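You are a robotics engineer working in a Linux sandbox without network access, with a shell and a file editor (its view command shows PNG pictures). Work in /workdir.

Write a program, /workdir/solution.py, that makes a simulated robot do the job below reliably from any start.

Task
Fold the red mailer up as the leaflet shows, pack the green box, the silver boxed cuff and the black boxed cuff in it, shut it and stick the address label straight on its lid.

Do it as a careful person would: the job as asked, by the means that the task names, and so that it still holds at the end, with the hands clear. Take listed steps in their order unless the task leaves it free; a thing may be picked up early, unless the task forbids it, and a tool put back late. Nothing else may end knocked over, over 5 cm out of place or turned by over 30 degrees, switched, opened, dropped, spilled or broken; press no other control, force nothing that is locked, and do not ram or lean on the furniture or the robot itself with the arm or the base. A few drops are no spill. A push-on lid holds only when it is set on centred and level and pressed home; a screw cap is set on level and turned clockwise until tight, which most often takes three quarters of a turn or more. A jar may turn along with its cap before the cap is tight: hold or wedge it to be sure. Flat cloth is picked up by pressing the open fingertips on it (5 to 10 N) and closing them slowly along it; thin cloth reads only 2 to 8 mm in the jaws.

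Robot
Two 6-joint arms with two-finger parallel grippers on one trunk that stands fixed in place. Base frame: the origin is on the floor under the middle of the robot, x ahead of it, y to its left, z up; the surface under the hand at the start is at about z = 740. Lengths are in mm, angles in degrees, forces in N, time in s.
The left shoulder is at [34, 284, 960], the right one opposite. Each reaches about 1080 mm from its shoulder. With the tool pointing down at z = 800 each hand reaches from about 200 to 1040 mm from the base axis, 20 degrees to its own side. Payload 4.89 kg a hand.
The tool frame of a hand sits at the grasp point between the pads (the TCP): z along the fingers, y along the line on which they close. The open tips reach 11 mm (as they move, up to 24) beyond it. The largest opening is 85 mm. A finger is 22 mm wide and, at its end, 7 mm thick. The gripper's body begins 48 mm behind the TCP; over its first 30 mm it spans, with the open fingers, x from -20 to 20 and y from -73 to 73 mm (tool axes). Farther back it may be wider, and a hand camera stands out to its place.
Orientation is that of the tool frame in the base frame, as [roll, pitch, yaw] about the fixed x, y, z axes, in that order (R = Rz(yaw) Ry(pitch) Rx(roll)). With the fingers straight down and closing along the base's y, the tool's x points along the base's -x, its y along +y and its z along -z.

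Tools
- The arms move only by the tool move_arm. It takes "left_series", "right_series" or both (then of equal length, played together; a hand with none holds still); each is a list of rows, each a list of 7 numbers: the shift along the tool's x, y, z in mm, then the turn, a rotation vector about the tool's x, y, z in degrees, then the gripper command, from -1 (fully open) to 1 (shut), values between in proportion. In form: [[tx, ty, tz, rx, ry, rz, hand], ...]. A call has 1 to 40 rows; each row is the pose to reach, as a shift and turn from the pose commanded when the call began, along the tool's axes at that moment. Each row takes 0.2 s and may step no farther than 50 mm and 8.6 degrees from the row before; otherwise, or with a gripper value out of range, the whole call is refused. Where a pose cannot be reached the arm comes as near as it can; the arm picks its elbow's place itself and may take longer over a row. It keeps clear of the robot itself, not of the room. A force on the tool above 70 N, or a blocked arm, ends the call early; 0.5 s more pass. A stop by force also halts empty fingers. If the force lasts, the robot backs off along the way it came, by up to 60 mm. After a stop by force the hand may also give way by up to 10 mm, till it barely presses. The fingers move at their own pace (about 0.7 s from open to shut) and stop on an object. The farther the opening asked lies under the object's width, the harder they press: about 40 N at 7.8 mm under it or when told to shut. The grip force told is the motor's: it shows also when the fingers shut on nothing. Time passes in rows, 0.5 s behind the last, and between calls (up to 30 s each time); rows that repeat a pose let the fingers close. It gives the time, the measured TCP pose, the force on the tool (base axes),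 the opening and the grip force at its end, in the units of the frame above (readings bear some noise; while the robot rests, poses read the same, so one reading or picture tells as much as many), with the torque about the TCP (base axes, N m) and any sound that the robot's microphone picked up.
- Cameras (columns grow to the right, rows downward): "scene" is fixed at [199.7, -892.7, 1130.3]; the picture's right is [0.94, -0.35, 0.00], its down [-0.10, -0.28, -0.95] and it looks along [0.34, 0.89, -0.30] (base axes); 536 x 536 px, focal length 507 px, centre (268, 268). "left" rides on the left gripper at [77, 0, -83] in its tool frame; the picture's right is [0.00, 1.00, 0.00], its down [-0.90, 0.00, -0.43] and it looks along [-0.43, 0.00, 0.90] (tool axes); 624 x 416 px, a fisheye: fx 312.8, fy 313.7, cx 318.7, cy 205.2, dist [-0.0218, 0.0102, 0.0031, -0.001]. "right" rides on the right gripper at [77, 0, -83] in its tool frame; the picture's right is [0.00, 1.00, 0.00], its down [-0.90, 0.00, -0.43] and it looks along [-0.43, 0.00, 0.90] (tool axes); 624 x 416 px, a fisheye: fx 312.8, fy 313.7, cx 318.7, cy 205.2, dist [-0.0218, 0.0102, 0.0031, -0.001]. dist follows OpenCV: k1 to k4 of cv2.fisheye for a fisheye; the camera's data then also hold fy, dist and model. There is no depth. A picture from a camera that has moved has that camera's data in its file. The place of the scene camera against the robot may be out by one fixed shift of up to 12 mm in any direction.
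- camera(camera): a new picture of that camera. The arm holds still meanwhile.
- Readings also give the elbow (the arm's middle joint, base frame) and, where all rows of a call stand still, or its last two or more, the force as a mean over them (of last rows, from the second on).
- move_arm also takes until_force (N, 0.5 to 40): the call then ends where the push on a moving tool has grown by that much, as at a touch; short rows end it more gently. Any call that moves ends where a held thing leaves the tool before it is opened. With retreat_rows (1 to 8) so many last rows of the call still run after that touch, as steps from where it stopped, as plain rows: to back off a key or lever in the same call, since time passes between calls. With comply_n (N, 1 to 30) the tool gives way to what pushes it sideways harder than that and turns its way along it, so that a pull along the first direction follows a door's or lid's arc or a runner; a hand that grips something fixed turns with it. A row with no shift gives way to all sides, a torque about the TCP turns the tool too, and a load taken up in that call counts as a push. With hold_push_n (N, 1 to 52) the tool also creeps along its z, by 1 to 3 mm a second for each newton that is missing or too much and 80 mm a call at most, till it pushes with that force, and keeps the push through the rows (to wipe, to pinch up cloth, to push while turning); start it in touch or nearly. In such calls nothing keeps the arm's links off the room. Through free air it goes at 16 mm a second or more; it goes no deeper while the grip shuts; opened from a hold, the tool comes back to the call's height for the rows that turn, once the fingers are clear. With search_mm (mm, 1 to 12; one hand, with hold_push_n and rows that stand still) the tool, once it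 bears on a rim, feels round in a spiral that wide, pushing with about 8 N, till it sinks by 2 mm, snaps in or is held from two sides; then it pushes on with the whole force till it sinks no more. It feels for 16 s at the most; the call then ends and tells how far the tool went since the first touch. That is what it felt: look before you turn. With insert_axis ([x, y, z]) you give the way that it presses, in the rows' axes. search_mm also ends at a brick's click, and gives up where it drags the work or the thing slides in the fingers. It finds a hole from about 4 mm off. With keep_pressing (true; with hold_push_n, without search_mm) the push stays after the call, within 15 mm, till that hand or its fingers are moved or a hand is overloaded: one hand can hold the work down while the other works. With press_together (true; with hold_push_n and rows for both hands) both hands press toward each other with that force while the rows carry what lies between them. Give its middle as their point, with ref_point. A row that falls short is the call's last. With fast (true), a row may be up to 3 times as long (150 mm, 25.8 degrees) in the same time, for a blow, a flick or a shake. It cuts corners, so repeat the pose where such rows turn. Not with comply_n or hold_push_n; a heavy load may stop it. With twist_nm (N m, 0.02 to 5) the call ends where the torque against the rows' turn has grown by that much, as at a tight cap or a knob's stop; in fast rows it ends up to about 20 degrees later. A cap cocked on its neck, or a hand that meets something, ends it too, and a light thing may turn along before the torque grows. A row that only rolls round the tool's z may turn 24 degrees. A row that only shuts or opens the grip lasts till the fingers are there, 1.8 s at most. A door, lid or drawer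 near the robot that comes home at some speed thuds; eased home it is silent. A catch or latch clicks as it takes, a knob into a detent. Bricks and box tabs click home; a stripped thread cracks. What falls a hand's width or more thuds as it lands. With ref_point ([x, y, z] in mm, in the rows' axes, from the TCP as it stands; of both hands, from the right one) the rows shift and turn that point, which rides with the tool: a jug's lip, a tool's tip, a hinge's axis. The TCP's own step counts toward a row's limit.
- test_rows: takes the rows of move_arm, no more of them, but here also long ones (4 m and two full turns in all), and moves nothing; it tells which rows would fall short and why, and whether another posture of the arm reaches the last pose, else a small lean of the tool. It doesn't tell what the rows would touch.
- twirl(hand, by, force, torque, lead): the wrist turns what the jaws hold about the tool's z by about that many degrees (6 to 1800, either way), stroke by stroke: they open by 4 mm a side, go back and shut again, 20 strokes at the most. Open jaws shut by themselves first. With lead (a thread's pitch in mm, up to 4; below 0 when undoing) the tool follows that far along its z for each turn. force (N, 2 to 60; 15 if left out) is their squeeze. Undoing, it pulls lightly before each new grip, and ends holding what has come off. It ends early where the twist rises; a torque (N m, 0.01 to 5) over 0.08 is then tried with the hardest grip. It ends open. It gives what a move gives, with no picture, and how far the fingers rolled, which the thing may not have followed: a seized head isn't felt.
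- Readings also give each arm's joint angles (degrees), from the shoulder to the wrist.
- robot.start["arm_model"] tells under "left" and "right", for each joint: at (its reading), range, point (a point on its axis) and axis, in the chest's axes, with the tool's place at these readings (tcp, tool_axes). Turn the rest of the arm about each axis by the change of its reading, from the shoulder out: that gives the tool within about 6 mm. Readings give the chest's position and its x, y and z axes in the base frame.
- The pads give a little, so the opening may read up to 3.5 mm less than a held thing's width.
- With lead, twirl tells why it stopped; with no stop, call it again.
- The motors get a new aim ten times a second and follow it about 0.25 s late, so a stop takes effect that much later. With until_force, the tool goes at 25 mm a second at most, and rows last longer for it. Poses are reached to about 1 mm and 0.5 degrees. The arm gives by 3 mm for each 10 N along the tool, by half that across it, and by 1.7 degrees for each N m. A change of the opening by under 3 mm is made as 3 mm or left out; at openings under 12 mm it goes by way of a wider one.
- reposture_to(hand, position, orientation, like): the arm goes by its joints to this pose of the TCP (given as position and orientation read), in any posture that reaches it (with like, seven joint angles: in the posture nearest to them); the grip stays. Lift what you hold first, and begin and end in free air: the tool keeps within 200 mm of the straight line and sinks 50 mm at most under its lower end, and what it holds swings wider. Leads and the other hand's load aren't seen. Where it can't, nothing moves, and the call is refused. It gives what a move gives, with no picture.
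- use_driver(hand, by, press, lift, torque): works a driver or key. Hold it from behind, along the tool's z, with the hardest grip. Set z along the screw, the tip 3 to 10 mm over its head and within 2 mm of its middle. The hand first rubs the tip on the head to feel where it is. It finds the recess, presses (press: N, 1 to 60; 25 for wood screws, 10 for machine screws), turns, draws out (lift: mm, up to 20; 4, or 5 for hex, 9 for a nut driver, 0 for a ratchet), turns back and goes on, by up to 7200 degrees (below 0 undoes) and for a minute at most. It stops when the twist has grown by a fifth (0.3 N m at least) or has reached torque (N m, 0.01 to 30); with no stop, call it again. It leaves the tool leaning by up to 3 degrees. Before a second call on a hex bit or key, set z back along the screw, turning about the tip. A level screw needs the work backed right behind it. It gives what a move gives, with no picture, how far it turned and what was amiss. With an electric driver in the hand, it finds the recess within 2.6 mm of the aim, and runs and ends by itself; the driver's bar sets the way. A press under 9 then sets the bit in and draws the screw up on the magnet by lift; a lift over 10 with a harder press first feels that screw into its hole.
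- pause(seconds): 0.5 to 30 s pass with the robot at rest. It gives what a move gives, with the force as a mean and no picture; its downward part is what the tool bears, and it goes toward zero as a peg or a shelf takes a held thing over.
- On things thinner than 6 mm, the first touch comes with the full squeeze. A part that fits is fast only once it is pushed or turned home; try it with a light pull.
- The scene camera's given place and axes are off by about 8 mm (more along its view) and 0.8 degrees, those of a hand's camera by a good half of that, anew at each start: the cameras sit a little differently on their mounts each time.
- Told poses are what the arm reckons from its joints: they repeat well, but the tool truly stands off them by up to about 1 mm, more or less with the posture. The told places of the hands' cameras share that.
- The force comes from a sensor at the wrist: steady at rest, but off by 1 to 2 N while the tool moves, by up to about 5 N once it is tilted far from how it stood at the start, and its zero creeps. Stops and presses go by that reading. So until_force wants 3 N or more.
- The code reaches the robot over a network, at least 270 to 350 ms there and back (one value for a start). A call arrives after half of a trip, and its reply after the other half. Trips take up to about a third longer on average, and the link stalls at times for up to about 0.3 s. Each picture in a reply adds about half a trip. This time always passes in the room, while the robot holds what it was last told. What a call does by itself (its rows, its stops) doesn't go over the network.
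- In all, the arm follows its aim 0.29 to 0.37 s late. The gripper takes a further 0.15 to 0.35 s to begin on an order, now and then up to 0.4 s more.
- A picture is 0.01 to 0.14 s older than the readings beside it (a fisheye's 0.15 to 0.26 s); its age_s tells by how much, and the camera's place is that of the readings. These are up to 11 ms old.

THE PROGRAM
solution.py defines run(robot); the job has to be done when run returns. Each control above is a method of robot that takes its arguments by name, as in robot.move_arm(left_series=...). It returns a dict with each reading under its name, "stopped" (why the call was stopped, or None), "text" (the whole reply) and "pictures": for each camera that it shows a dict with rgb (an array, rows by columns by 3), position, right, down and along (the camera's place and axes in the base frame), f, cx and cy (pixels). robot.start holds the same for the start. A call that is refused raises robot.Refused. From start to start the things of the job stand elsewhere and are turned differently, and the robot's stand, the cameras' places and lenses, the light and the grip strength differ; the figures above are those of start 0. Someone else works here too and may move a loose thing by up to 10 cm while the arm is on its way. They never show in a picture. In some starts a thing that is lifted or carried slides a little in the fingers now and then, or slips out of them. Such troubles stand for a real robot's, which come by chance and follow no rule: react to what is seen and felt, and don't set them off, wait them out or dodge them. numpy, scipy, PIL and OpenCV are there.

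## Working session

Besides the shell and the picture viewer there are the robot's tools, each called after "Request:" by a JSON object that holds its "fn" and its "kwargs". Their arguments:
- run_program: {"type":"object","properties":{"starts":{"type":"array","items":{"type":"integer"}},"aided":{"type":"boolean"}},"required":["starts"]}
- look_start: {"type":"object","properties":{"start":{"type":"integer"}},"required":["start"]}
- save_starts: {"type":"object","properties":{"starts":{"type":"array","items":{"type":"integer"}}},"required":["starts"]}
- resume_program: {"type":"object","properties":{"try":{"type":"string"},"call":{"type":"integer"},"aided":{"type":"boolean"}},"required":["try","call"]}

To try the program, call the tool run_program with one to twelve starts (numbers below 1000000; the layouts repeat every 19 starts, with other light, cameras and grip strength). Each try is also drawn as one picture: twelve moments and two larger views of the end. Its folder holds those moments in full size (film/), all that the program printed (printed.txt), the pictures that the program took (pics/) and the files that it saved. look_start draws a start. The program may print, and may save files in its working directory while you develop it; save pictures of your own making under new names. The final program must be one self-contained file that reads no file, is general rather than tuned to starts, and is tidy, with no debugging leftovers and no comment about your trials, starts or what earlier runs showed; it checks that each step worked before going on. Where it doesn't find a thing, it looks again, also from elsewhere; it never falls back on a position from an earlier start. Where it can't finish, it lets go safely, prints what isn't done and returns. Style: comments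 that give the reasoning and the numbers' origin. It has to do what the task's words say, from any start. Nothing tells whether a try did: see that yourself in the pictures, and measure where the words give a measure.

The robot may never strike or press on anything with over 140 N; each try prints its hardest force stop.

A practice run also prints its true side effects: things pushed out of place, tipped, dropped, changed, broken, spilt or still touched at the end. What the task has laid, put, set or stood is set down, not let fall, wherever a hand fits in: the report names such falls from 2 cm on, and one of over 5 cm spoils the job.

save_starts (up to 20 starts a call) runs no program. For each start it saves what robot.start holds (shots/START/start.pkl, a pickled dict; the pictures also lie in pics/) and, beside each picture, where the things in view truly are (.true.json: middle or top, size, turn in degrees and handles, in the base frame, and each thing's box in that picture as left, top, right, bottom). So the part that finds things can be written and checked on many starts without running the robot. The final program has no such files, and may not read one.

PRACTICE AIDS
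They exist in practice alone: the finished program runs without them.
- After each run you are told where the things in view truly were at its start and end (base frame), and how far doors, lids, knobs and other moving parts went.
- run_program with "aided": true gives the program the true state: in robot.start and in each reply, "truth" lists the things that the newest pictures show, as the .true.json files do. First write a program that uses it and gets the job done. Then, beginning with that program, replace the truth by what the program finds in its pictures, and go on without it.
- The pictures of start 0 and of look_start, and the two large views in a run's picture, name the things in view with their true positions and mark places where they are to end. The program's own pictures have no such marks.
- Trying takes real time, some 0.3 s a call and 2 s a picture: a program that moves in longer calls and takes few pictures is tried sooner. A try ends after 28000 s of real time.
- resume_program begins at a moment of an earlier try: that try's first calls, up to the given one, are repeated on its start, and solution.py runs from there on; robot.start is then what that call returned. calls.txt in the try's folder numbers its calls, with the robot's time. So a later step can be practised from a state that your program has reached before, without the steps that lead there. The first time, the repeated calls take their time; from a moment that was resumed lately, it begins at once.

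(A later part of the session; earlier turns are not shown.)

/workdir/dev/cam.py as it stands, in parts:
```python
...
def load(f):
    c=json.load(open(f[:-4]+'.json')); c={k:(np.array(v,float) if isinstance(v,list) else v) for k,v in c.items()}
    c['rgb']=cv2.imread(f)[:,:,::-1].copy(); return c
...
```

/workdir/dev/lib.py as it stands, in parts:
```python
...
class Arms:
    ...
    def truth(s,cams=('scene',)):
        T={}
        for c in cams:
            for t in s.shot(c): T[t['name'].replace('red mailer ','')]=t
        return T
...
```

View /workdir/runs/108_start102/film.png

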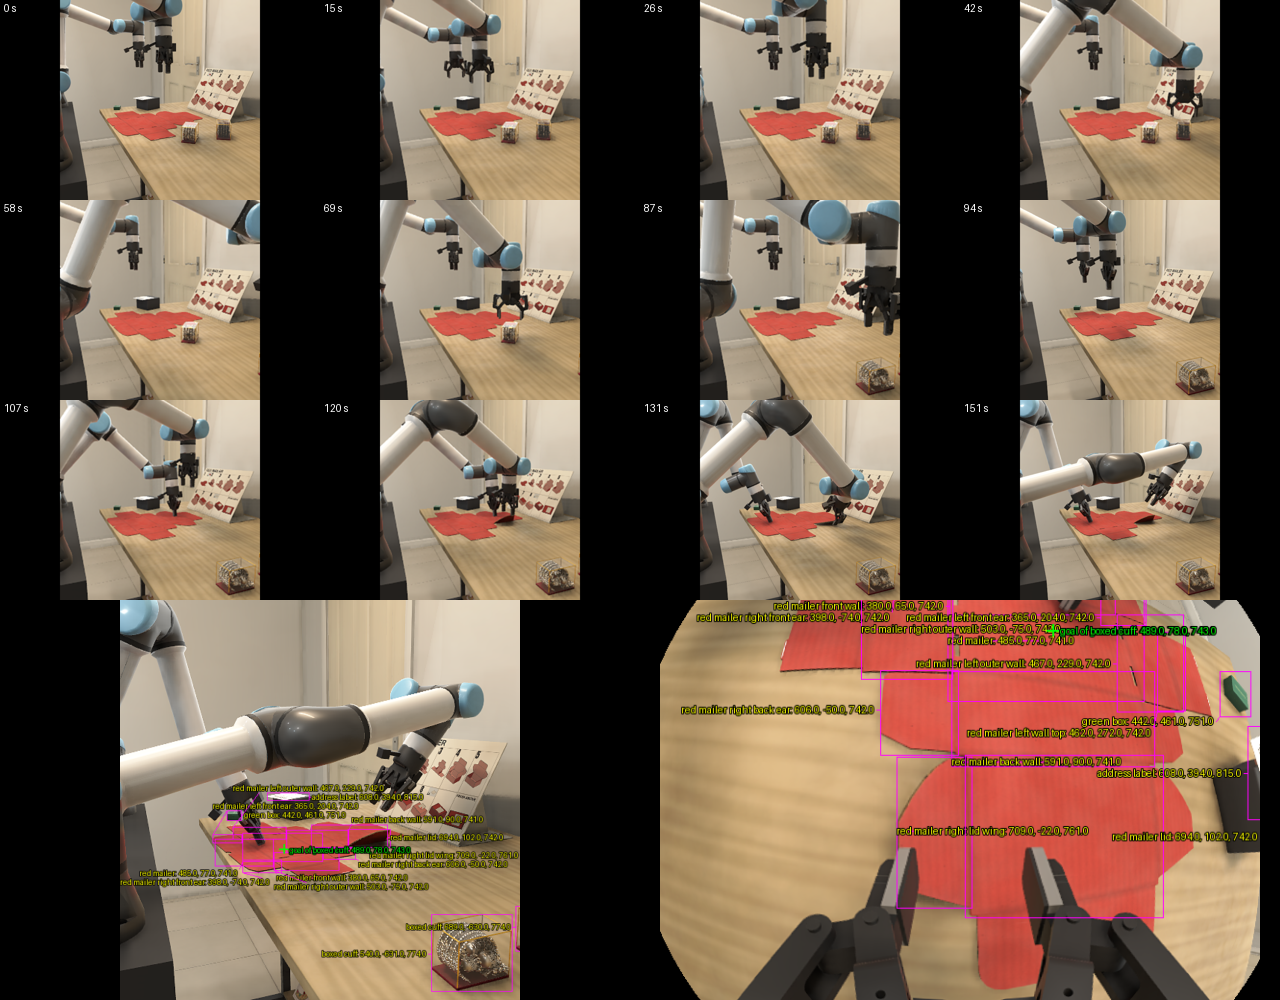

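Request:
{"fn": "run_program", "kwargs": {"starts": [102,111,103,107,108,110], "aided": true}}

```text
start 102: the program ran to its end; ended at 1238 s after 693 calls; force stops 1, the hardest at 78 N; side effects: none; picture: runs/109_start102/film.png
truly, at the start (base frame, mm): red mailer middle [484.0, 76.0, 741.0], turned -85.0 degrees; green box middle [442.0, 461.0, 751.0], turned -111.0 degrees; red mailer inside top [488.0, 76.0, 743.0], turned -85.0 degrees; boxed cuff middle [604.0, -258.0, 774.0], turned 51.0 degrees; boxed cuff middle [756.0, -280.0, 774.0], turned 56.0 degrees; address label middle [608.0, 394.0, 815.0], turned -69.0 degrees; label feeder middle [639.0, 406.0, 777.0], turned -69.0 degrees; red mailer right wall top middle [501.0, -119.0, 741.0], turned to 0.0 degrees (shut 90.0, open 0.0); red mailer right outer wall middle [497.0, -76.0, 741.0], turned to -0.0 degrees (shut 90.0, open 0.0); red mailer right back ear middle [600.0, -54.0, 741.0], turned to 0.0 degrees (shut 90.0, open 0.0); red mailer right inner wall middle [505.0, -161.0, 741.0], turned to 0.0 degrees (shut 90.0, open 0.0); red mailer left inner wall middle [463.0, 313.0, 741.0], turned to 0.0 degrees (shut 90.0, open 0.0); red mailer right front ear middle [392.0, -73.0, 741.0], turned to -0.0 degrees (shut 90.0, open 0.0); red mailer right lid wing middle [705.0, -37.0, 741.0], turned to 0.0 degrees (shut 90.0, open 0.0); red mailer left wall top middle [466.0, 271.0, 741.0], turned to 0.0 degrees (shut 90.0, open 0.0); red mailer left back ear middle [576.0, 225.0, 741.0], turned to 0.0 degrees (shut 90.0, open 0.0)
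truly, at the end (base frame, mm): red mailer middle [509.0, -78.0, 741.0], turned -89.0 degrees; address label middle [509.0, -102.0, 820.0], turned -89.0 degrees; red mailer right wall top middle [510.0, -188.0, 820.0], turned to 93.1 degrees (shut 90.0, open 0.0); red mailer lid middle [509.0, -78.0, 818.0], turned to 91.5 degrees (shut 90.0, open 0.0); red mailer right lid wing middle [512.0, -180.0, 788.0], turned to 89.3 degrees (shut 90.0, open 0.0); red mailer right inner wall middle [510.0, -184.0, 781.0], turned to 86.4 degrees (shut 90.0, open 0.0); red mailer right outer wall middle [510.0, -191.0, 781.0], turned to 89.7 degrees (shut 90.0, open 0.0); red mailer back wall middle [575.0, -77.0, 781.0], turned to 90.6 degrees (shut 90.0, open 0.0); red mailer tuck flap middle [445.0, -79.0, 780.0], turned to 88.2 degrees (shut 90.0, open 0.0); red mailer front wall middle [442.0, -79.0, 781.0], turned to 89.4 degrees (shut 90.0, open 0.0); red mailer left wall top middle [507.0, 33.0, 820.0], turned to 92.8 degrees (shut 90.0, open 0.0); red mailer left lid wing middle [509.0, 25.0, 788.0], turned to 89.3 degrees (shut 90.0, open 0.0); red mailer left inner wall middle [507.0, 29.0, 781.0], turned to 86.7 degrees (shut 90.0, open 0.0); red mailer left outer wall middle [507.0, 36.0, 781.0], turned to 89.7 degrees (shut 90.0, open 0.0); label feeder middle [639.0, 406.0, 777.0], turned -69.0 degrees
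truly, parts that move: red mailer right wall top turns from 90 (shut) to 0 (open) degrees: 0 at the start, 0 to 94.9 on the way, 93.1 at the end; red mailer right outer wall turns from 90 (shut) to 0 (open) degrees: -0 at the start, -0 to 90.3 on the way, 89.7 at the end; red mailer right back ear turns from 90 (shut) to 0 (open) degrees: 0 at the start, -78.8 to 159.7 on the way, 89.6 at the end; red mailer right inner wall turns from 90 (shut) to 0 (open) degrees: 0 at the start, 0 to 110.8 on the way, 86.4 at the end; red mailer left inner wall turns from 90 (shut) to 0 (open) degrees: 0 at the start, 0 to 102.5 on the way, 86.7 at the end; red mailer right front ear turns from 90 (shut) to 0 (open) degrees: -0 at the start, -78.8 to 165 on the way, 89.6 at the end; red mailer right lid wing turns from 90 (shut) to 0 (open) degrees: 0 at the start, -18.8 to 170.2 on the way, 89.3 at the end; red mailer left wall top turns from 90 (shut) to 0 (open) degrees: 0 at the start, 0 to 99.3 on the way, 92.8 at the end
raise_front: stopped in row 37 (right hand): the force on the tool passed its limit at 78 N (the readings are from after the stop); the commanded pose is now the measured one
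raise_front: creases out of place: {'front': 60}
The mailer is folded, packed, shut and labelled.
end 1237.6 calls 693

start 111: the program ran to its end; ended at 801 s after 437 calls; force stops 0; side effects: none; picture: runs/109_start111/film.png
truly, at the start (base frame, mm): red mailer middle [520.0, 25.0, 741.0], turned -84.0 degrees; green box middle [539.0, 394.0, 751.0], turned -62.0 degrees; red mailer inside top [524.0, 25.0, 743.0], turned -84.0 degrees; boxed cuff middle [827.0, -272.0, 774.0], turned 99.0 degrees; boxed cuff middle [610.0, -350.0, 774.0], turned -69.0 degrees; address label middle [749.0, 339.0, 815.0], turned -126.0 degrees; label feeder middle [776.0, 320.0, 777.0], turned -126.0 degrees; red mailer left back ear middle [608.0, 176.0, 741.0], turned to 0.0 degrees (shut 90.0, open 0.0); red mailer left lid wing middle [714.0, 179.0, 741.0], turned to 0.0 degrees (shut 90.0, open 0.0); red mailer right inner wall middle [546.0, -212.0, 741.0], turned to 0.0 degrees (shut 90.0, open 0.0); red mailer left inner wall middle [493.0, 262.0, 741.0], turned to 0.0 degrees (shut 90.0, open 0.0); red mailer left wall top middle [498.0, 220.0, 741.0], turned to 0.0 degrees (shut 90.0, open 0.0); red mailer right wall top middle [541.0, -170.0, 741.0], turned to 0.0 degrees (shut 90.0, open 0.0); red mailer left outer wall middle [503.0, 177.0, 741.0], turned to -0.0 degrees (shut 90.0, open 0.0); red mailer right outer wall middle [536.0, -127.0, 741.0], turned to -0.0 degrees (shut 90.0, open 0.0); red mailer right back ear middle [639.0, -103.0, 741.0], turned to 0.0 degrees (shut 90.0, open 0.0)
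truly, at the end (base frame, mm): red mailer middle [501.0, -165.0, 741.0], turned -90.0 degrees; green box middle [539.0, 394.0, 751.0], turned -62.0 degrees; red mailer inside top [505.0, -165.0, 743.0], turned -90.0 degrees; boxed cuff middle [691.0, -631.0, 774.0], turned 180.0 degrees; boxed cuff middle [540.0, -630.0, 774.0], turned 0.0 degrees; address label middle [749.0, 339.0, 815.0], turned -126.0 degrees; red mailer right lid wing middle [586.0, -296.0, 883.0], turned to -4.6 degrees (shut 90.0, open 0.0); red mailer tuck flap middle [609.0, -164.0, 981.0], turned to 1.4 degrees (shut 90.0, open 0.0); red mailer right wall top middle [501.0, -275.0, 820.0], turned to 93.5 degrees (shut 90.0, open 0.0); red mailer lid middle [583.0, -164.0, 883.0], turned to -16.2 degrees (shut 90.0, open 0.0); red mailer right outer wall middle [501.0, -278.0, 781.0], turned to 89.7 degrees (shut 90.0, open 0.0); red mailer right inner wall middle [501.0, -271.0, 781.0], turned to 86.0 degrees (shut 90.0, open 0.0); red mailer front wall middle [434.0, -165.0, 781.0], turned to 89.9 degrees (shut 90.0, open 0.0); red mailer back wall middle [567.0, -164.0, 781.0], turned to 91.0 degrees (shut 90.0, open 0.0); red mailer left lid wing middle [583.0, -32.0, 883.0], turned to 0.0 degrees (shut 90.0, open 0.0); red mailer left wall top middle [500.0, -54.0, 820.0], turned to 93.5 degrees (shut 90.0, open 0.0)
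truly, parts that move: red mailer left back ear turns from 90 (shut) to 0 (open) degrees: 0 at the start, -78.8 to 164.7 on the way, 89.6 at the end; red mailer left lid wing turns from 90 (shut) to 0 (open) degrees: 0 at the start, 0 to 0 on the way, 0 at the end; red mailer right inner wall turns from 90 (shut) to 0 (open) degrees: 0 at the start, 0 to 110.8 on the way, 86 at the end; red mailer left inner wall turns from 90 (shut) to 0 (open) degrees: 0 at the start, 0 to 102.6 on the way, 86 at the end; red mailer left wall top turns from 90 (shut) to 0 (open) degrees: 0 at the start, 0 to 99.1 on the way, 93.5 at the end; red mailer right wall top turns from 90 (shut) to 0 (open) degrees: 0 at the start, 0 to 94.5 on the way, 93.5 at the end; red mailer left outer wall turns from 90 (shut) to 0 (open) degrees: -0 at the start, -0 to 90.3 on the way, 89.7 at the end; red mailer right outer wall turns from 90 (shut) to 0 (open) degrees: -0 at the start, -0 to 90.3 on the way, 89.7 at the end
Stopped: the green box is not to be seen. Not done: pack it, shut it, stick the label on.
end 800.7 calls 437

start 103: the program ran to its end; ended at 1181 s after 622 calls; force stops 0; side effects: none; picture: runs/109_start103/film.png
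truly, at the start (base frame, mm): red mailer middle [398.0, 69.0, 741.0], turned -110.0 degrees; green box middle [373.0, 382.0, 751.0], turned 106.0 degrees; red mailer inside top [401.0, 67.0, 743.0], turned -110.0 degrees; boxed cuff middle [654.0, -167.0, 774.0], turned -14.0 degrees; boxed cuff middle [561.0, -337.0, 774.0], turned 150.0 degrees; address label middle [583.0, 359.0, 815.0], turned -103.0 degrees; red mailer right lid wing middle [551.0, -127.0, 741.0], turned to 0.0 degrees (shut 90.0, open 0.0); label feeder middle [616.0, 352.0, 777.0], turned -103.0 degrees; red mailer tuck flap middle [690.0, -37.0, 741.0], turned to -0.0 degrees (shut 90.0, open 0.0); red mailer left inner wall middle [478.0, 293.0, 741.0], turned to 0.0 degrees (shut 90.0, open 0.0); red mailer lid middle [596.0, -3.0, 741.0], turned to -0.0 degrees (shut 90.0, open 0.0); red mailer left wall top middle [464.0, 253.0, 741.0], turned to 0.0 degrees (shut 90.0, open 0.0); red mailer left back ear middle [544.0, 165.0, 741.0], turned to 0.0 degrees (shut 90.0, open 0.0); red mailer left outer wall middle [449.0, 213.0, 741.0], turned to -0.0 degrees (shut 90.0, open 0.0); red mailer right back ear middle [448.0, -99.0, 741.0], turned to 0.0 degrees (shut 90.0, open 0.0); red mailer left lid wing middle [640.0, 121.0, 741.0], turned to 0.0 degrees (shut 90.0, open 0.0)
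truly, at the end (base frame, mm): address label middle [510.0, -99.0, 820.0], turned -90.0 degrees; red mailer right wall top middle [503.0, -190.0, 820.0], turned to 93.2 degrees (shut 90.0, open 0.0); red mailer lid middle [494.0, -80.0, 818.0], turned to 91.5 degrees (shut 90.0, open 0.0); red mailer right lid wing middle [504.0, -182.0, 788.0], turned to 89.3 degrees (shut 90.0, open 0.0); red mailer right inner wall middle [503.0, -186.0, 781.0], turned to 86.3 degrees (shut 90.0, open 0.0); red mailer right outer wall middle [503.0, -193.0, 781.0], turned to 89.7 degrees (shut 90.0, open 0.0); red mailer back wall middle [559.0, -74.0, 781.0], turned to 90.6 degrees (shut 90.0, open 0.0); red mailer left wall top middle [483.0, 30.0, 820.0], turned to 92.8 degrees (shut 90.0, open 0.0); red mailer tuck flap middle [429.0, -86.0, 780.0], turned to 88.2 degrees (shut 90.0, open 0.0); red mailer front wall middle [426.0, -86.0, 781.0], turned to 89.4 degrees (shut 90.0, open 0.0); red mailer left lid wing middle [485.0, 22.0, 788.0], turned to 89.3 degrees (shut 90.0, open 0.0); red mailer left inner wall middle [483.0, 26.0, 781.0], turned to 86.6 degrees (shut 90.0, open 0.0); red mailer left outer wall middle [482.0, 33.0, 781.0], turned to 89.7 degrees (shut 90.0, open 0.0); label feeder middle [616.0, 352.0, 777.0], turned -103.0 degrees
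truly, parts that move: red mailer right lid wing turns from 90 (shut) to 0 (open) degrees: 0 at the start, -18.9 to 168.5 on the way, 89.3 at the end; red mailer tuck flap turns from 90 (shut) to 0 (open) degrees: -0 at the start, -0 to 115.3 on the way, 88.2 at the end; red mailer left inner wall turns from 90 (shut) to 0 (open) degrees: 0 at the start, 0 to 108.2 on the way, 86.6 at the end; red mailer lid turns from 90 (shut) to 0 (open) degrees: -0 at the start, -59.7 to 91.5 on the way, 91.5 at the end; red mailer left wall top turns from 90 (shut) to 0 (open) degrees: 0 at the start, 0 to 99.1 on the way, 92.8 at the end; red mailer left back ear turns from 90 (shut) to 0 (open) degrees: 0 at the start, -38.5 to 164.2 on the way, 89.6 at the end; red mailer left outer wall turns from 90 (shut) to 0 (open) degrees: -0 at the start, -0 to 90.3 on the way, 89.7 at the end; red mailer right back ear turns from 90 (shut) to 0 (open) degrees: 0 at the start, -77.7 to 157.7 on the way, 89.6 at the end
Stopped: the label is -5 degrees askew and the lid at 92 degrees. Not done: stick the label on.
end 1181.2 calls 622

start 107: the program ran to its end; ended at 216 s after 112 calls; force stops 1, the hardest at 72 N; side effects: none; picture: runs/109_start107/film.png
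truly, at the start (base frame, mm): red mailer middle [475.0, 83.0, 741.0], turned -69.0 degrees; green box middle [483.0, 493.0, 751.0], turned -173.0 degrees; red mailer inside top [478.0, 84.0, 743.0], turned -69.0 degrees; boxed cuff middle [719.0, -143.0, 774.0], turned -84.0 degrees; boxed cuff middle [551.0, -240.0, 774.0], turned 25.0 degrees; address label middle [689.0, 390.0, 815.0], turned -84.0 degrees; red mailer right wall top middle [546.0, -100.0, 741.0], turned to 0.0 degrees (shut 90.0, open 0.0); red mailer right outer wall middle [531.0, -60.0, 741.0], turned to -0.0 degrees (shut 90.0, open 0.0); red mailer right inner wall middle [562.0, -139.0, 741.0], turned to 0.0 degrees (shut 90.0, open 0.0); red mailer right back ear middle [624.0, -9.0, 741.0], turned to 0.0 degrees (shut 90.0, open 0.0); red mailer right front ear middle [429.0, -86.0, 741.0], turned to -0.0 degrees (shut 90.0, open 0.0); red mailer left back ear middle [521.0, 251.0, 741.0], turned to 0.0 degrees (shut 90.0, open 0.0); red mailer left wall top middle [403.0, 265.0, 741.0], turned to 0.0 degrees (shut 90.0, open 0.0); red mailer left outer wall middle [419.0, 225.0, 741.0], turned to -0.0 degrees (shut 90.0, open 0.0); red mailer left inner wall middle [387.0, 304.0, 741.0], turned to 0.0 degrees (shut 90.0, open 0.0); red mailer right lid wing middle [719.0, 37.0, 741.0], turned to 0.0 degrees (shut 90.0, open 0.0)
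truly, at the end (base frame, mm): red mailer middle [466.0, -116.0, 742.0], turned -85.0 degrees; green box middle [483.0, 493.0, 751.0], turned -173.0 degrees; red mailer inside top [470.0, -116.0, 743.0], turned -85.0 degrees; boxed cuff middle [690.0, -629.0, 774.0], turned 0.0 degrees; boxed cuff middle [539.0, -630.0, 774.0], turned 0.0 degrees; address label middle [689.0, 390.0, 815.0], turned -84.0 degrees; red mailer back wall middle [572.0, -106.0, 742.0], turned to -0.0 degrees (shut 90.0, open 0.0); red mailer right back ear middle [583.0, -246.0, 742.0], turned to 0.5 degrees (shut 90.0, open 0.0); red mailer right outer wall middle [480.0, -268.0, 742.0], turned to 0.0 degrees (shut 90.0, open 0.0); red mailer right lid wing middle [687.0, -220.0, 762.0], turned to 43.0 degrees (shut 90.0, open 0.0); red mailer front wall middle [361.0, -126.0, 742.0], turned to -0.0 degrees (shut 90.0, open 0.0); red mailer right wall top middle [484.0, -311.0, 742.0], turned to -0.0 degrees (shut 90.0, open 0.0); red mailer lid middle [676.0, -97.0, 742.0], turned to 0.2 degrees (shut 90.0, open 0.0); red mailer right front ear middle [374.0, -265.0, 742.0], turned to 0.0 degrees (shut 90.0, open 0.0); red mailer left inner wall middle [444.0, 121.0, 742.0], turned to 0.0 degrees (shut 90.0, open 0.0); red mailer left back ear middle [557.0, 33.0, 742.0], turned to 0.1 degrees (shut 90.0, open 0.0)
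truly, parts that move: red mailer right wall top turns from 90 (shut) to 0 (open) degrees: 0 at the start, 0 to 0 on the way, -0 at the end; red mailer right outer wall turns from 90 (shut) to 0 (open) degrees: -0 at the start, -0 to -0 on the way, 0 at the end; red mailer right inner wall turns from 90 (shut) to 0 (open) degrees: 0 at the start, 0 to 0 on the way, -0 at the end; red mailer right back ear turns from 90 (shut) to 0 (open) degrees: 0 at the start, 0 to 0.5 on the way, 0.5 at the end; red mailer right front ear turns from 90 (shut) to 0 (open) degrees: -0 at the start, -0 to -0 on the way, 0 at the end; red mailer left back ear turns from 90 (shut) to 0 (open) degrees: 0 at the start, 0 to 0.1 on the way, 0.1 at the end; red mailer left wall top turns from 90 (shut) to 0 (open) degrees: 0 at the start, 0 to 0 on the way, 0 at the end; red mailer left outer wall turns from 90 (shut) to 0 (open) degrees: -0 at the start, -0 to -0 on the way, 0 at the end
raise_back: stopped in row 18 (right hand): the force on the tool passed its limit at 72 N (the readings are from after the stop); the commanded pose is now the measured one
Stopped: the mailer does not look as it should. Not done: fold the mailer, pack it, shut it, stick the label on.
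end 215.8 calls 112

start 108: the program ran to its end; ended at 1201 s after 676 calls; force stops 1, the hardest at 70 N; side effects: none; picture: runs/109_start108/film.png
truly, at the start (base frame, mm): red mailer middle [466.0, 92.0, 741.0], turned -99.0 degrees; green box middle [406.0, 416.0, 751.0], turned -115.0 degrees; red mailer inside top [469.0, 92.0, 743.0], turned -99.0 degrees; boxed cuff middle [611.0, -147.0, 774.0], turned -9.0 degrees; boxed cuff middle [808.0, -237.0, 774.0], turned -97.0 degrees; address label middle [641.0, 377.0, 815.0], turned -109.0 degrees; label feeder middle [672.0, 366.0, 777.0], turned -109.0 degrees; red mailer right lid wing middle [652.0, -72.0, 741.0], turned to 0.0 degrees (shut 90.0, open 0.0); red mailer right back ear middle [546.0, -63.0, 741.0], turned to 0.0 degrees (shut 90.0, open 0.0); red mailer right inner wall middle [427.0, -143.0, 741.0], turned to 0.0 degrees (shut 90.0, open 0.0); red mailer right wall top middle [434.0, -101.0, 741.0], turned to 0.0 degrees (shut 90.0, open 0.0); red mailer left inner wall middle [504.0, 327.0, 741.0], turned to 0.0 degrees (shut 90.0, open 0.0); red mailer left back ear middle [591.0, 214.0, 741.0], turned to 0.0 degrees (shut 90.0, open 0.0); red mailer right outer wall middle [441.0, -59.0, 741.0], turned to -0.0 degrees (shut 90.0, open 0.0); red mailer left lid wing middle [695.0, 188.0, 741.0], turned to 0.0 degrees (shut 90.0, open 0.0); red mailer left wall top middle [497.0, 285.0, 741.0], turned to 0.0 degrees (shut 90.0, open 0.0)
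truly, at the end (base frame, mm): address label middle [503.0, -100.0, 820.0], turned -88.0 degrees; red mailer right wall top middle [505.0, -185.0, 820.0], turned to 93.0 degrees (shut 90.0, open 0.0); red mailer lid middle [504.0, -75.0, 818.0], turned to 91.5 degrees (shut 90.0, open 0.0); red mailer right lid wing middle [506.0, -177.0, 788.0], turned to 89.3 degrees (shut 90.0, open 0.0); red mailer right inner wall middle [505.0, -181.0, 781.0], turned to 86.5 degrees (shut 90.0, open 0.0); red mailer right outer wall middle [505.0, -188.0, 781.0], turned to 89.7 degrees (shut 90.0, open 0.0); red mailer back wall middle [569.0, -74.0, 781.0], turned to 90.6 degrees (shut 90.0, open 0.0); red mailer tuck flap middle [439.0, -76.0, 780.0], turned to 88.2 degrees (shut 90.0, open 0.0); red mailer front wall middle [436.0, -76.0, 781.0], turned to 89.4 degrees (shut 90.0, open 0.0); red mailer left wall top middle [501.0, 35.0, 820.0], turned to 92.7 degrees (shut 90.0, open 0.0); red mailer left lid wing middle [503.0, 28.0, 788.0], turned to 89.3 degrees (shut 90.0, open 0.0); red mailer left inner wall middle [501.0, 32.0, 781.0], turned to 86.7 degrees (shut 90.0, open 0.0); red mailer left outer wall middle [501.0, 39.0, 781.0], turned to 89.7 degrees (shut 90.0, open 0.0); label feeder middle [671.0, 366.0, 777.0], turned -109.0 degrees
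truly, parts that move: red mailer right lid wing turns from 90 (shut) to 0 (open) degrees: 0 at the start, -18.9 to 168.6 on the way, 89.3 at the end; red mailer right back ear turns from 90 (shut) to 0 (open) degrees: 0 at the start, -78.8 to 159 on the way, 89.6 at the end; red mailer right inner wall turns from 90 (shut) to 0 (open) degrees: 0 at the start, 0 to 110.6 on the way, 86.5 at the end; red mailer right wall top turns from 90 (shut) to 0 (open) degrees: 0 at the start, 0 to 94.8 on the way, 93 at the end; red mailer left inner wall turns from 90 (shut) to 0 (open) degrees: 0 at the start, 0 to 109.2 on the way, 86.7 at the end; red mailer left back ear turns from 90 (shut) to 0 (open) degrees: 0 at the start, -78.8 to 162.3 on the way, 89.6 at the end; red mailer right outer wall turns from 90 (shut) to 0 (open) degrees: -0 at the start, -0 to 90.3 on the way, 89.7 at the end; red mailer left lid wing turns from 90 (shut) to 0 (open) degrees: 0 at the start, 0 to 166.8 on the way, 89.3 at the end
raise_front: stopped in row 37 (right hand): the force on the tool passed its limit at 70 N (the readings are from after the stop); the commanded pose is now the measured one
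raise_front: creases out of place: {'front': 60}
The mailer is folded, packed, shut and labelled.
end 1200.6 calls 676

start 110: the program ran to its end; ended at 1195 s after 657 calls; force stops 1, the hardest at 87 N; side effects: none; picture: runs/109_start110/film.png
truly, at the start (base frame, mm): red mailer middle [425.0, 14.0, 741.0], turned -80.0 degrees; green box middle [415.0, 380.0, 751.0], turned -72.0 degrees; red mailer inside top [429.0, 14.0, 743.0], turned -80.0 degrees; boxed cuff middle [688.0, -419.0, 774.0], turned 96.0 degrees; boxed cuff middle [712.0, -228.0, 774.0], turned -120.0 degrees; address label middle [648.0, 276.0, 815.0], turned -69.0 degrees; red mailer right inner wall middle [468.0, -221.0, 741.0], turned to 0.0 degrees (shut 90.0, open 0.0); red mailer right wall top middle [460.0, -179.0, 741.0], turned to 0.0 degrees (shut 90.0, open 0.0); red mailer right back ear middle [553.0, -106.0, 741.0], turned to 0.0 degrees (shut 90.0, open 0.0); red mailer right outer wall middle [453.0, -137.0, 741.0], turned to -0.0 degrees (shut 90.0, open 0.0); red mailer right lid wing middle [656.0, -78.0, 741.0], turned to 0.0 degrees (shut 90.0, open 0.0); red mailer left back ear middle [503.0, 170.0, 741.0], turned to 0.0 degrees (shut 90.0, open 0.0); red mailer left lid wing middle [609.0, 181.0, 741.0], turned to 0.0 degrees (shut 90.0, open 0.0); label feeder middle [679.0, 288.0, 777.0], turned -69.0 degrees; red mailer left outer wall middle [398.0, 164.0, 741.0], turned to -0.0 degrees (shut 90.0, open 0.0); red mailer left wall top middle [390.0, 206.0, 741.0], turned to 0.0 degrees (shut 90.0, open 0.0)
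truly, at the end (base frame, mm): address label middle [504.0, -101.0, 820.0], turned -86.0 degrees; red mailer right wall top middle [507.0, -186.0, 820.0], turned to 92.9 degrees (shut 90.0, open 0.0); red mailer lid middle [505.0, -76.0, 818.0], turned to 91.5 degrees (shut 90.0, open 0.0); red mailer right lid wing middle [509.0, -178.0, 788.0], turned to 89.3 degrees (shut 90.0, open 0.0); red mailer right inner wall middle [507.0, -182.0, 781.0], turned to 86.6 degrees (shut 90.0, open 0.0); red mailer right outer wall middle [507.0, -189.0, 781.0], turned to 89.7 degrees (shut 90.0, open 0.0); red mailer back wall middle [570.0, -73.0, 781.0], turned to 90.6 degrees (shut 90.0, open 0.0); red mailer tuck flap middle [440.0, -78.0, 780.0], turned to 88.2 degrees (shut 90.0, open 0.0); red mailer front wall middle [437.0, -78.0, 781.0], turned to 89.4 degrees (shut 90.0, open 0.0); red mailer left wall top middle [500.0, 35.0, 820.0], turned to 92.2 degrees (shut 90.0, open 0.0); red mailer left lid wing middle [502.0, 27.0, 788.0], turned to 89.3 degrees (shut 90.0, open 0.0); red mailer left inner wall middle [500.0, 31.0, 781.0], turned to 87.3 degrees (shut 90.0, open 0.0); red mailer left outer wall middle [500.0, 38.0, 781.0], turned to 89.7 degrees (shut 90.0, open 0.0); label feeder middle [679.0, 288.0, 777.0], turned -69.0 degrees
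truly, parts that move: red mailer right inner wall turns from 90 (shut) to 0 (open) degrees: 0 at the start, 0 to 110.6 on the way, 86.6 at the end; red mailer right wall top turns from 90 (shut) to 0 (open) degrees: 0 at the start, 0 to 94.8 on the way, 92.9 at the end; red mailer right back ear turns from 90 (shut) to 0 (open) degrees: 0 at the start, -78.8 to 159.6 on the way, 89.6 at the end; red mailer right outer wall turns from 90 (shut) to 0 (open) degrees: -0 at the start, -0 to 90.3 on the way, 89.7 at the end; red mailer right lid wing turns from 90 (shut) to 0 (open) degrees: 0 at the start, -19.4 to 168.7 on the way, 89.3 at the end; red mailer left back ear turns from 90 (shut) to 0 (open) degrees: 0 at the start, -78.8 to 163.4 on the way, 89.6 at the end; red mailer left lid wing turns from 90 (shut) to 0 (open) degrees: 0 at the start, 0 to 166.7 on the way, 89.3 at the end; red mailer left outer wall turns from 90 (shut) to 0 (open) degrees: -0 at the start, -0 to 90.3 on the way, 89.7 at the end
fold_side: stopped in row 7 (left hand): the force on the tool passed its limit at 87 N (the readings are from after the stop); the commanded pose is now the measured one
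the green box slipped out
The mailer is folded, packed, shut and labelled.
end 1194.8 calls 657
```

```bash
cd /workdir && sed -n 60,107p src/dbg.py | cut -c1-220; grep -n "raise_back" runs/109_start107/log.txt | cut -c1-190 | tail -32; tail -14 runs/109_start107/log.txt | cut -c1-250
```

```text
    tag = name + ' ' + ' '.join(getattr(x, 'name', str(x)) for x in a if not callable(x))
    note(f"== {tag} t={job.reply['time_s']:.1f} call={job.robot.n}"); dump(job, tag)

def _looked(job, name, a, r):
    T = dict(job.robot.T); m = T.get('red mailer'); job.robot.T.clear()
    err = m and job.place - vec(*m['centre'][:2], m['yaw'] + 90)
    note(f"LOOK t={job.reply['time_s']:.1f} place={job.place} err={err} tilt={m and m['tilt']} agree={job._agree:.2f} seen:", ' '.join(f"{_ab(c)}={job.angles[c]:.0f}" for c in a), '| true:',
         ' '.join(f"{_ab(n)}={t['now']:.0f}" for n, t in sorted(T.items()) if 'now' in t and abs(t['now']) > .5))

def _found(job, name, a, r):
    t = a[0]; best = None
    for n, k in job.robot.T.items():
        if 'cuff' in n or 'green' in n:
            c = k.get('centre') or k.get('top'); d = t.place[:2] - c[:2]
            if best is None or np.linalg.norm(d) < np.linalg.norm(best[1]): best = n, d, (t.place[2] - k.get('yaw', 0) + 90) % 180 - 90
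    note(f"FIND t={job.reply['time_s']:.1f} {t.name} {t.place} shine={t.shine:.2f} ->", best and f'{best[0][:10]} err={best[1]} {best[2]:.1f}'); job.robot.T.clear()

def _label(job, name, a, r):
    k = [t for n, t in job.robot.T.items() if 'label' in n and 'feeder' not in n]
    note(f"LABEL t={job.reply['time_s']:.1f} {name} {r} true", [(t['name'], t.get('centre') or t.get('top'), t.get('yaw')) for t in k])

_agreement = Eyes.agreement
def _ag(state, views):
    Eyes._agree = _agreement(state, views)
    return Eyes._agree
Eyes.agreement = staticmethod(_ag); Eyes._agree = 0
for _n in ('survey',): _wrap(Eyes, _n, _step, _looked)
_wrap(Eyes, 'look', None, _looked); _wrap(Eyes, 'find', None, _found); _wrap(Eyes, 'find_label', None, _label); _wrap(Labeller, 'label_on_lid', None, _label)
for _c, _ns in ((Folder, 'fold_tray raise_back push_back raise_front fold_ears straighten_walls fold_side latch'), (Packer, 'clear_table pack put_in bring'),
                (Shutter, 'shut fold_wing fold_tuck shut_lid'), (Labeller, 'label peel stick')):
    for _n in _ns.split(): _wrap(_c, _n, _step)
def show(job, tag='', cams=('scene',), only=None):
    job.robot.T.clear()
    for c in cams: job.robot.camera(c)
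    T = job.robot.T; m = T.get('red mailer')
    print(tag, job.reply['time_s'], '|', m and (m['centre'], m['yaw'] + 90, m['tilt']), ' '.join(f"{_ab(n)}={t['now']:.0f}" for n, t in sorted(T.items()) if 'now' in t and abs(t['now']) > .5 and (not only or _ab(n) in on
          '| F', job.force('left'), job.force('right'), f"gap {job.gap('left'):.1f} {job.gap('right'):.1f}")
_run = run
RESUME = None
def run(robot):
    p = Proxy(robot)
    try:
        if RESUME:
            p.start = {'arm_model': RESUME[2], **p.start}; job = Labeller(p); restore(job, RESUME[0]); globals()['job'] = job; exec(RESUME[1], globals())
        else: _run(p)
    except Exception:
        print(traceback.format_exc()[-1500:])
    print('end', p.last['time_s'], 'calls', p.n)
52:== raise_back  t=99.0 call=59
53:  t=103.0 fold_tray/raise_back l n=6 p=[618.4 266.9 964.1] F=[ 0.  -0.8 -0.5] gap=0.0    
54:  t=103.0 fold_tray/raise_back r n=6 p=[716.8  15.8 953.1] F=[-0.2  0.3  0.2] gap=77.9    
55:  t=104.8 fold_tray/raise_back/hold l n=4 p=[677.3 186.7 884. ] F=[-0.3 -0.6  0.9] gap=0.0    
57:  t=108.1 fold_tray/raise_back/hold l n=3 p=[677.8 186.8 779.9] F=[-0.2 -0.6  0.3] gap=0.0    
58:  t=109.9 fold_tray/raise_back/hold l n=1 p=[677.7 186.8 767. ] F=[-0.5 -1.   2.2] gap=0.0 {'until_force': 5} stopped in row 1 (left hand): the force on the tool changed   
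59:  t=112.1 fold_tray/raise_back/hold/press l n=6 p=[677.7 186.7 766.3] F=[-4.8 -0.3 19.1] gap=0.0 {'hold_push_n': 20, 'keep_pressing': True}   
61:  t=115.3 fold_tray/raise_back/lift_edge r n=3 p=[736.1  35.  875.7] F=[ 0.  -0.3  0.7] gap=77.9    
62:  t=116.9 fold_tray/raise_back/lift_edge r n=3 p=[737.9  35.4 764.3] F=[-0.4  0.4  0.4] gap=77.9    
63:  t=118.6 fold_tray/raise_back/lift_edge r n=1 p=[738.2  35.  756. ] F=[0.7 0.9 0.8] gap=77.9 {'until_force': 3} stopped in row 1 (right hand): the force on the tool changed  
64:  t=120.0 fold_tray/raise_back/lift_edge r n=2 p=[736.1  41.1 756.8] F=[0.4 0.3 0.2] gap=77.9    
65:  t=121.2 fold_tray/raise_back/lift_edge r n=1 p=[736.1  41.8 756. ] F=[ 0.2  0.3 -0.1] gap=77.9    
66:  t=122.4 fold_tray/raise_back/lift_edge r n=1 p=[735.6  42.  756.2] F=[ 2.2 -1.4 -0.2] gap=78.5    
67:  t=123.6 fold_tray/raise_back/lift_edge r n=1 p=[735.7  42.3 756.2] F=[ 3.  -5.3  0.1] gap=78.9    
68:  t=125.2 fold_tray/raise_back/lift_edge r n=3 p=[728.9  60.4 803.1] F=[ 2.2 -5.5  3.2] gap=78.9    
69:  t=127.6 fold_tray/raise_back/lift_edge r n=7 p=[742.7  25.  782.7] F=[-0.3  1.2 -0.5] gap=77.9    
70:  t=129.0 fold_tray/raise_back/rise l n=2 p=[677.7 187.1 798. ] F=[-0.1 -0.9  0.3] gap=0.0    
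71:  t=131.4 fold_tray/raise_back/hold l n=7 p=[419.   86.7 822.8] F=[-1.  -0.8  0.9] gap=0.0    
72:  t=132.8 fold_tray/raise_back/hold l n=2 p=[419.3  86.6 780.6] F=[-0.7 -0.7  0.9] gap=0.0    
73:  t=134.6 fold_tray/raise_back/hold l n=1 p=[419.7  86.9 769.2] F=[-0.1 -1.2  1.1] gap=0.0 {'until_force': 5} stopped in row 1 (left hand): the force on the tool changed   
74:  t=136.8 fold_tray/raise_back/hold/press l n=6 p=[419.5  86.9 768.7] F=[-3.6  3.3 31.4] gap=0.0 {'hold_push_n': 30, 'keep_pressing': True}   
76:  t=141.5 fold_tray/raise_back r n=10 p=[716.3  56.5 779.5] F=[ 3.9 -1.7  1.4] gap=50.7    
77:  t=143.8 fold_tray/raise_back/pinch r n=2 p=[713.6  60.2 779.6] F=[-4.9  4.2  2.8] gap=3.1    
78:  t=145.1 fold_tray/raise_back/rise l n=2 p=[419.1  86.1 797.9] F=[-0.5 -1.  -0.4] gap=0.0    
79:  t=147.2 fold_tray/raise_back l n=5 p=[414.9 187.2 964.4] F=[ 0.2 -0.4 -0.5] gap=0.0    
81:  t=153.2 fold_tray/raise_back/slide r n=18 p=[ 680.7 -232.6  773.2] F=[ 0.2  1.5 -0.5] gap=2.7  stopped in row 18 (right hand): the force on the tool passed  
82:!! raise_back(): stopped in row 18 (right hand): the force on the tool passed its limit at 72 N (the readings are from after the stop); the commanded pose is now the measured one
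  t=157.8 fold_tray/withdraw r n=2 p=[ 682.  -228.7  773.3] F=[ 0.2  0.2 -0.5] gap=22.8    
  t=159.8 fold_tray/withdraw r n=5 p=[ 710.1 -246.2  824. ] F=[ 0.2  0.7 -0.6] gap=22.8    
  t=162.1 fold_tray/withdraw/rise r n=7 p=[ 710.  -246.9 1065.5] F=[ 0.2  1.1 -1.2] gap=22.8    
  t=165.1 fold_tray/inspect/hover l n=10 p=[398.1 239.1 965. ] F=[-0.8 -1.   0.4] gap=0.0    
  t=165.1 fold_tray/inspect/hover r n=10 p=[525.9 -86.1 965.1] F=[0.6 0.4 0.4] gap=0.0    
!! look('back', 'lid', 'right wing'): the mailer does not look as it should
  t=185.3 fold_tray/inspect l n=4 p=[ 339.5  275.5 1076.9] F=[-0.9 -0.2 -0.9] gap=85.3    
  t=185.3 fold_tray/inspect r n=4 p=[ 508.5 -152.8 1077.5] F=[-0.1  0.3 -0.1] gap=85.3    
!! look('front', 'back', 'lid', 'right wing'): the mailer does not look as it should
!! fold_tray(): the mailer does not look as it should
  t=210.8 withdraw l n=2 p=[ 340.6  275.7 1077.5] F=[-0.8 -0.7  0.3] gap=85.3    
  t=212.6 withdraw l n=4 p=[ 340.3  275.8 1137. ] F=[ 0.  -1.  -0.4] gap=85.3    
  t=214.0 withdraw r n=2 p=[ 508.9 -152.7 1078. ] F=[0.3 0.4 0.4] gap=85.3    
  t=215.8 withdraw r n=4 p=[ 509.8 -153.3 1138.2] F=[ 0.6  0.3 -0.2] gap=85.3    
```

```bash
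cd /workdir && tail -42 runs/109_start111/log.txt | cut -c1-170 | grep -v "rise " | head -24; cat dev/tile.py
```

```text
== latch 1 t=682.4 call=361
  t=686.0 fold_tray/fold_side/latch l n=10 p=[502.2 -56.7 795.8] F=[ 0.9 -6.3 -4.8] gap=17.2    
  t=689.0 fold_tray/fold_side/latch l n=7 p=[503.7 -56.9 777.2] F=[-0.4 -3.1 13.8] gap=17.6    
  t=695.0 fold_tray/fold_side/latch l n=1 p=[503.6 -53.3 775.2] F=[ 0.8  4.8 12.3] gap=9.4    
  t=699.0 fold_tray/fold_side/latch l n=14 p=[503.9 -55.2 772.5] F=[-6.1  7.4 45.1] gap=14.4 {'hold_push_n': 45}  CLICK 
  t=701.0 fold_tray/fold_side/latch l n=1 p=[501.1 -53.7 789.3] F=[-0.9  0.2 -0.4] gap=14.4    
  t=702.7 fold_tray/fold_side/latch l n=1 p=[500.9 -53.5 789.5] F=[-0.6  0.1 -0.7] gap=24.6    
  t=705.6 fold_tray/fold_side/latch/release_lid r n=1 p=[ 578.  -169.5 1004.6] F=[0.3 2.4 5.7] gap=2.7    
  t=708.2 fold_tray/fold_side/latch/release_lid r n=2 p=[ 578.2 -169.9 1004.5] F=[-0.3  1.   0.1] gap=60.5    
  t=712.2 fold_tray/fold_side/latch/release_lid r n=15 p=[ 523.9 -395.2 1088.9] F=[-0.6  0.9  0.2] gap=0.0    
  t=716.0 fold_tray/inspect/hover l n=6 p=[482.7   9.7 963.9] F=[-0.4 -0.7 -0.4] gap=0.0    
  t=716.0 fold_tray/inspect/hover r n=6 p=[ 482.6 -340.5  963.5] F=[-0.9  0.5  1. ] gap=0.0    
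LOOK t=716.0 place=[ 501.9 -164.9    0.2] err=[0.9 0.1 0.2] tilt=0 agree=0.90 seen: lo=90 b=90 l=-16 | true: lbe=90 lfe=90 liw=86 low=90 lwt=94 l=-16 riw=86 rlw=-5 row=90
== pack  t=716.0 call=376
  t=725.8 pack l n=9 p=[ 420.9  329.2 1000.1] F=[ 0.1 -0.4 -0.7] gap=85.0    
  t=731.7 pack/find/viewpoints l n=7 p=[ 680.3  309.4 1065. ] F=[-0.5 -0.4 -0.6] gap=85.0    
  t=734.5 pack/find/viewpoints l n=4 p=[ 680.3  169.2 1064.1] F=[-0.1  0.2 -0.5] gap=85.0    
  t=739.1 pack/find/viewpoints l n=7 p=[ 681.5  448.4 1064.5] F=[-0.2 -0.2 -0.4] gap=85.0    
  t=743.4 pack/find/viewpoints l n=5 p=[ 540.1  310.6 1065.2] F=[-0.4 -0.7 -1. ] gap=85.0    
  t=746.5 pack/find/viewpoints l n=4 p=[ 540.   170.1 1065. ] F=[-0.1 -0.2 -0.3] gap=85.0    
  t=750.1 pack/find/viewpoints l n=7 p=[ 539.7  450.8 1064.8] F=[-0.1 -0.6 -0.5] gap=85.0    
  t=753.3 pack/find/viewpoints l n=5 p=[ 400.5  310.9 1064.9] F=[ 0.   0.2 -0.9] gap=85.0    
  t=756.2 pack/find/viewpoints l n=4 p=[ 399.4  171.1 1064.5] F=[-0.2  0.6 -0.5] gap=85.0    
  t=759.8 pack/find/viewpoints l n=7 p=[ 399.4  450.6 1064.5] F=[-0.3 -0.1 -0.3] gap=85.0    
import sys,cv2,numpy as np
# usage: tile.py out ncols scale files...
out,nc,sc=sys.argv[1],int(sys.argv[2]),float(sys.argv[3])
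ims=[]
for f in sys.argv[4:]:
    im=cv2.imread(f); im=cv2.resize(im,None,fx=sc,fy=sc,interpolation=cv2.INTER_CUBIC if sc>1 else cv2.INTER_AREA)
    cv2.putText(im,f.split('/')[-1],(4,14),0,0.45,(0,255,255),1); ims.append(im)
H=max(i.shape[0] for i in ims); W=max(i.shape[1] for i in ims)
nr=(len(ims)+nc-1)//nc; T=np.zeros((nr*H,nc*W,3),np.uint8)
for k,im in enumerate(ims): T[k//nc*H:k//nc*H+im.shape[0],k%nc*W:k%nc*W+im.shape[1]]=im
cv2.imwrite(out,T)
```

```bash
cd /workdir && python - <<'E'
import json,glob
for d in sorted(glob.glob('runs/109*')+glob.glob('runs/107*')):
    L=[json.loads(l) for l in open(d+'/truth.jsonl')]
    o=[t for t in L if t['tag'].endswith('raise_back/look') and t['cam']=='scene'][:2]
    print(d[5:],' | '.join(f"{[round(x) for x in t['right_position']]} {[round(x) for x in t['right_joint angles']]} e{round(t['right_elbow'][2])}" for t in o))
E
python -c "
import pickle;s=pickle.load(open('shots/0/start.pkl','rb'));m=s['arm_model']['right']
for k,v in m.items(): print(k,v)"; ls runs/109_start107/pics/*scene.png | tail -5
```

```text
107_start61 [667, -48, 782] [17, 61, 0, 48, 75, 80, -4] e1165 | [632, -285, 782] [-3, 45, 0, 79, 89, 83, -8] e1259
107_start65 [564, -105, 783] [9, 40, 0, 92, 103, 66, 19] e1286 | [597, -284, 782] [-3, 42, 0, 87, 92, 83, -8] e1277
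107_start75 [532, -154, 782] [6, 36, 0, 98, 102, 72, 9] e1302 | [556, -286, 781] [-3, 38, 0, 95, 96, 83, -8] e1297
107_start78 [675, -131, 782] [12, 58, 0, 55, 77, 86, -13] e1186 | [636, -284, 781] [-3, 46, 0, 79, 89, 82, -8] e1256
107_start79 [628, -102, 781] [10, 48, 0, 75, 92, 70, 12] e1243 | [640, -285, 780] [-3, 47, 0, 77, 87, 83, -8] e1252
107_start82 [533, -122, 783] [10, 38, 0, 95, 102, 70, 11] e1296 | [555, -283, 782] [-3, 38, 0, 95, 96, 83, -8] e1297
107_start85 [589, -155, 782] [7, 43, 0, 85, 95, 74, 4] e1271 | [591, -284, 781] [-3, 41, 0, 88, 93, 82, -8] e1281
107_start86 [584, -55, 782] [17, 49, 0, 73, 88, 74, 4] e1240 | [576, -282, 782] [-3, 40, 0, 90, 93, 83, -8] e1287
107_start87 [629, -152, 781] [6, 46, 0, 78, 93, 72, 8] e1253 | [637, -285, 780] [-3, 46, 0, 79, 89, 83, -8] e1256
107_start89 [660, -50, 783] [13, 55, 0, 62, 87, 69, 14] e1205 | [665, -284, 782] [-3, 49, 0, 72, 85, 82, -8] e1237
107_start91 [657, -52, 780] [16, 59, 0, 53, 78, 78, -1] e1180 | [623, -285, 782] [-3, 44, 0, 82, 90, 83, -8] e1265
107_start93 [674, 77, 782] [25, 82, 0, 6, 54, 76, 1] e1019 | [637, -287, 781] [-3, 46, 0, 79, 89, 83, -8] e1257
109_start102 [708, -12, 783] [17, 70, 0, 31, 68, 75, 4] e1107 | [683, -286, 782] [-3, 51, 0, 68, 83, 83, -7] e1225
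109_start103 [565, -106, 782] [9, 40, 0, 92, 104, 66, 19] e1286 | [598, -284, 781] [-3, 42, 0, 87, 92, 82, -8] e1277
109_start107 [716, 58, 780] [23, 83, 0, 3, 58, 78, -5] e1011
109_start108 [660, -49, 783] [14, 55, 0, 62, 86, 69, 14] e1204 | [664, -284, 782] [-3, 49, 0, 72, 84, 82, -8] e1236
109_start110 [656, -55, 782] [16, 59, 0, 53, 77, 78, -1] e1180 | [625, -282, 782] [-3, 45, 0, 80, 89, 82, -8] e1261
109_start111 [746, -59, 782] [14, 76, 0, 19, 60, 77, 0] e1065 | [719, -284, 780] [-3, 57, 0, 57, 78, 82, -8] e1193
at [-1.2, -1.71, 0.0, 113.48, 111.72, 89.96, -1.21]
range [[-170.0, 170.0], [-95.0, 112.0], [0.0, 0.0], [2.0, 164.0], [-66.0, 273.0], [-170.0, 170.0], [-175.0, 175.0]]
point [[60.0, -420.0, 0.0], [62.9, -282.0, 0.0], [62.9, -282.0, 0.0], [47.5, -412.7, 424.8], [411.4, -420.4, 279.4], [414.1, -293.4, 279.4], [514.0, -295.4, 179.3]]
axis [[0.0, 0.0, 1.0], [0.021, 0.9998, 0.0], [0.0, 0.0, 0.0], [0.021, 0.9998, 0.0], [-0.021, -0.9998, 0.0], [-0.9998, 0.021, 0.0009], [-0.0009, 0.0007, -1.0]]
slides [False, False, False, False, False, False, False]
tcp [513.8, -295.3, 37.3]
tool_axes [[-1.0, -0.0002, 0.0009], [-0.0002, 1.0, 0.0007], [-0.0009, 0.0007, -1.0]]
runs/109_start107/pics/085_scene.png
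runs/109_start107/pics/105_scene.png
runs/109_start107/pics/113_scene.png
runs/109_start107/pics/125_scene.png
runs/109_start107/pics/130_scene.png
```

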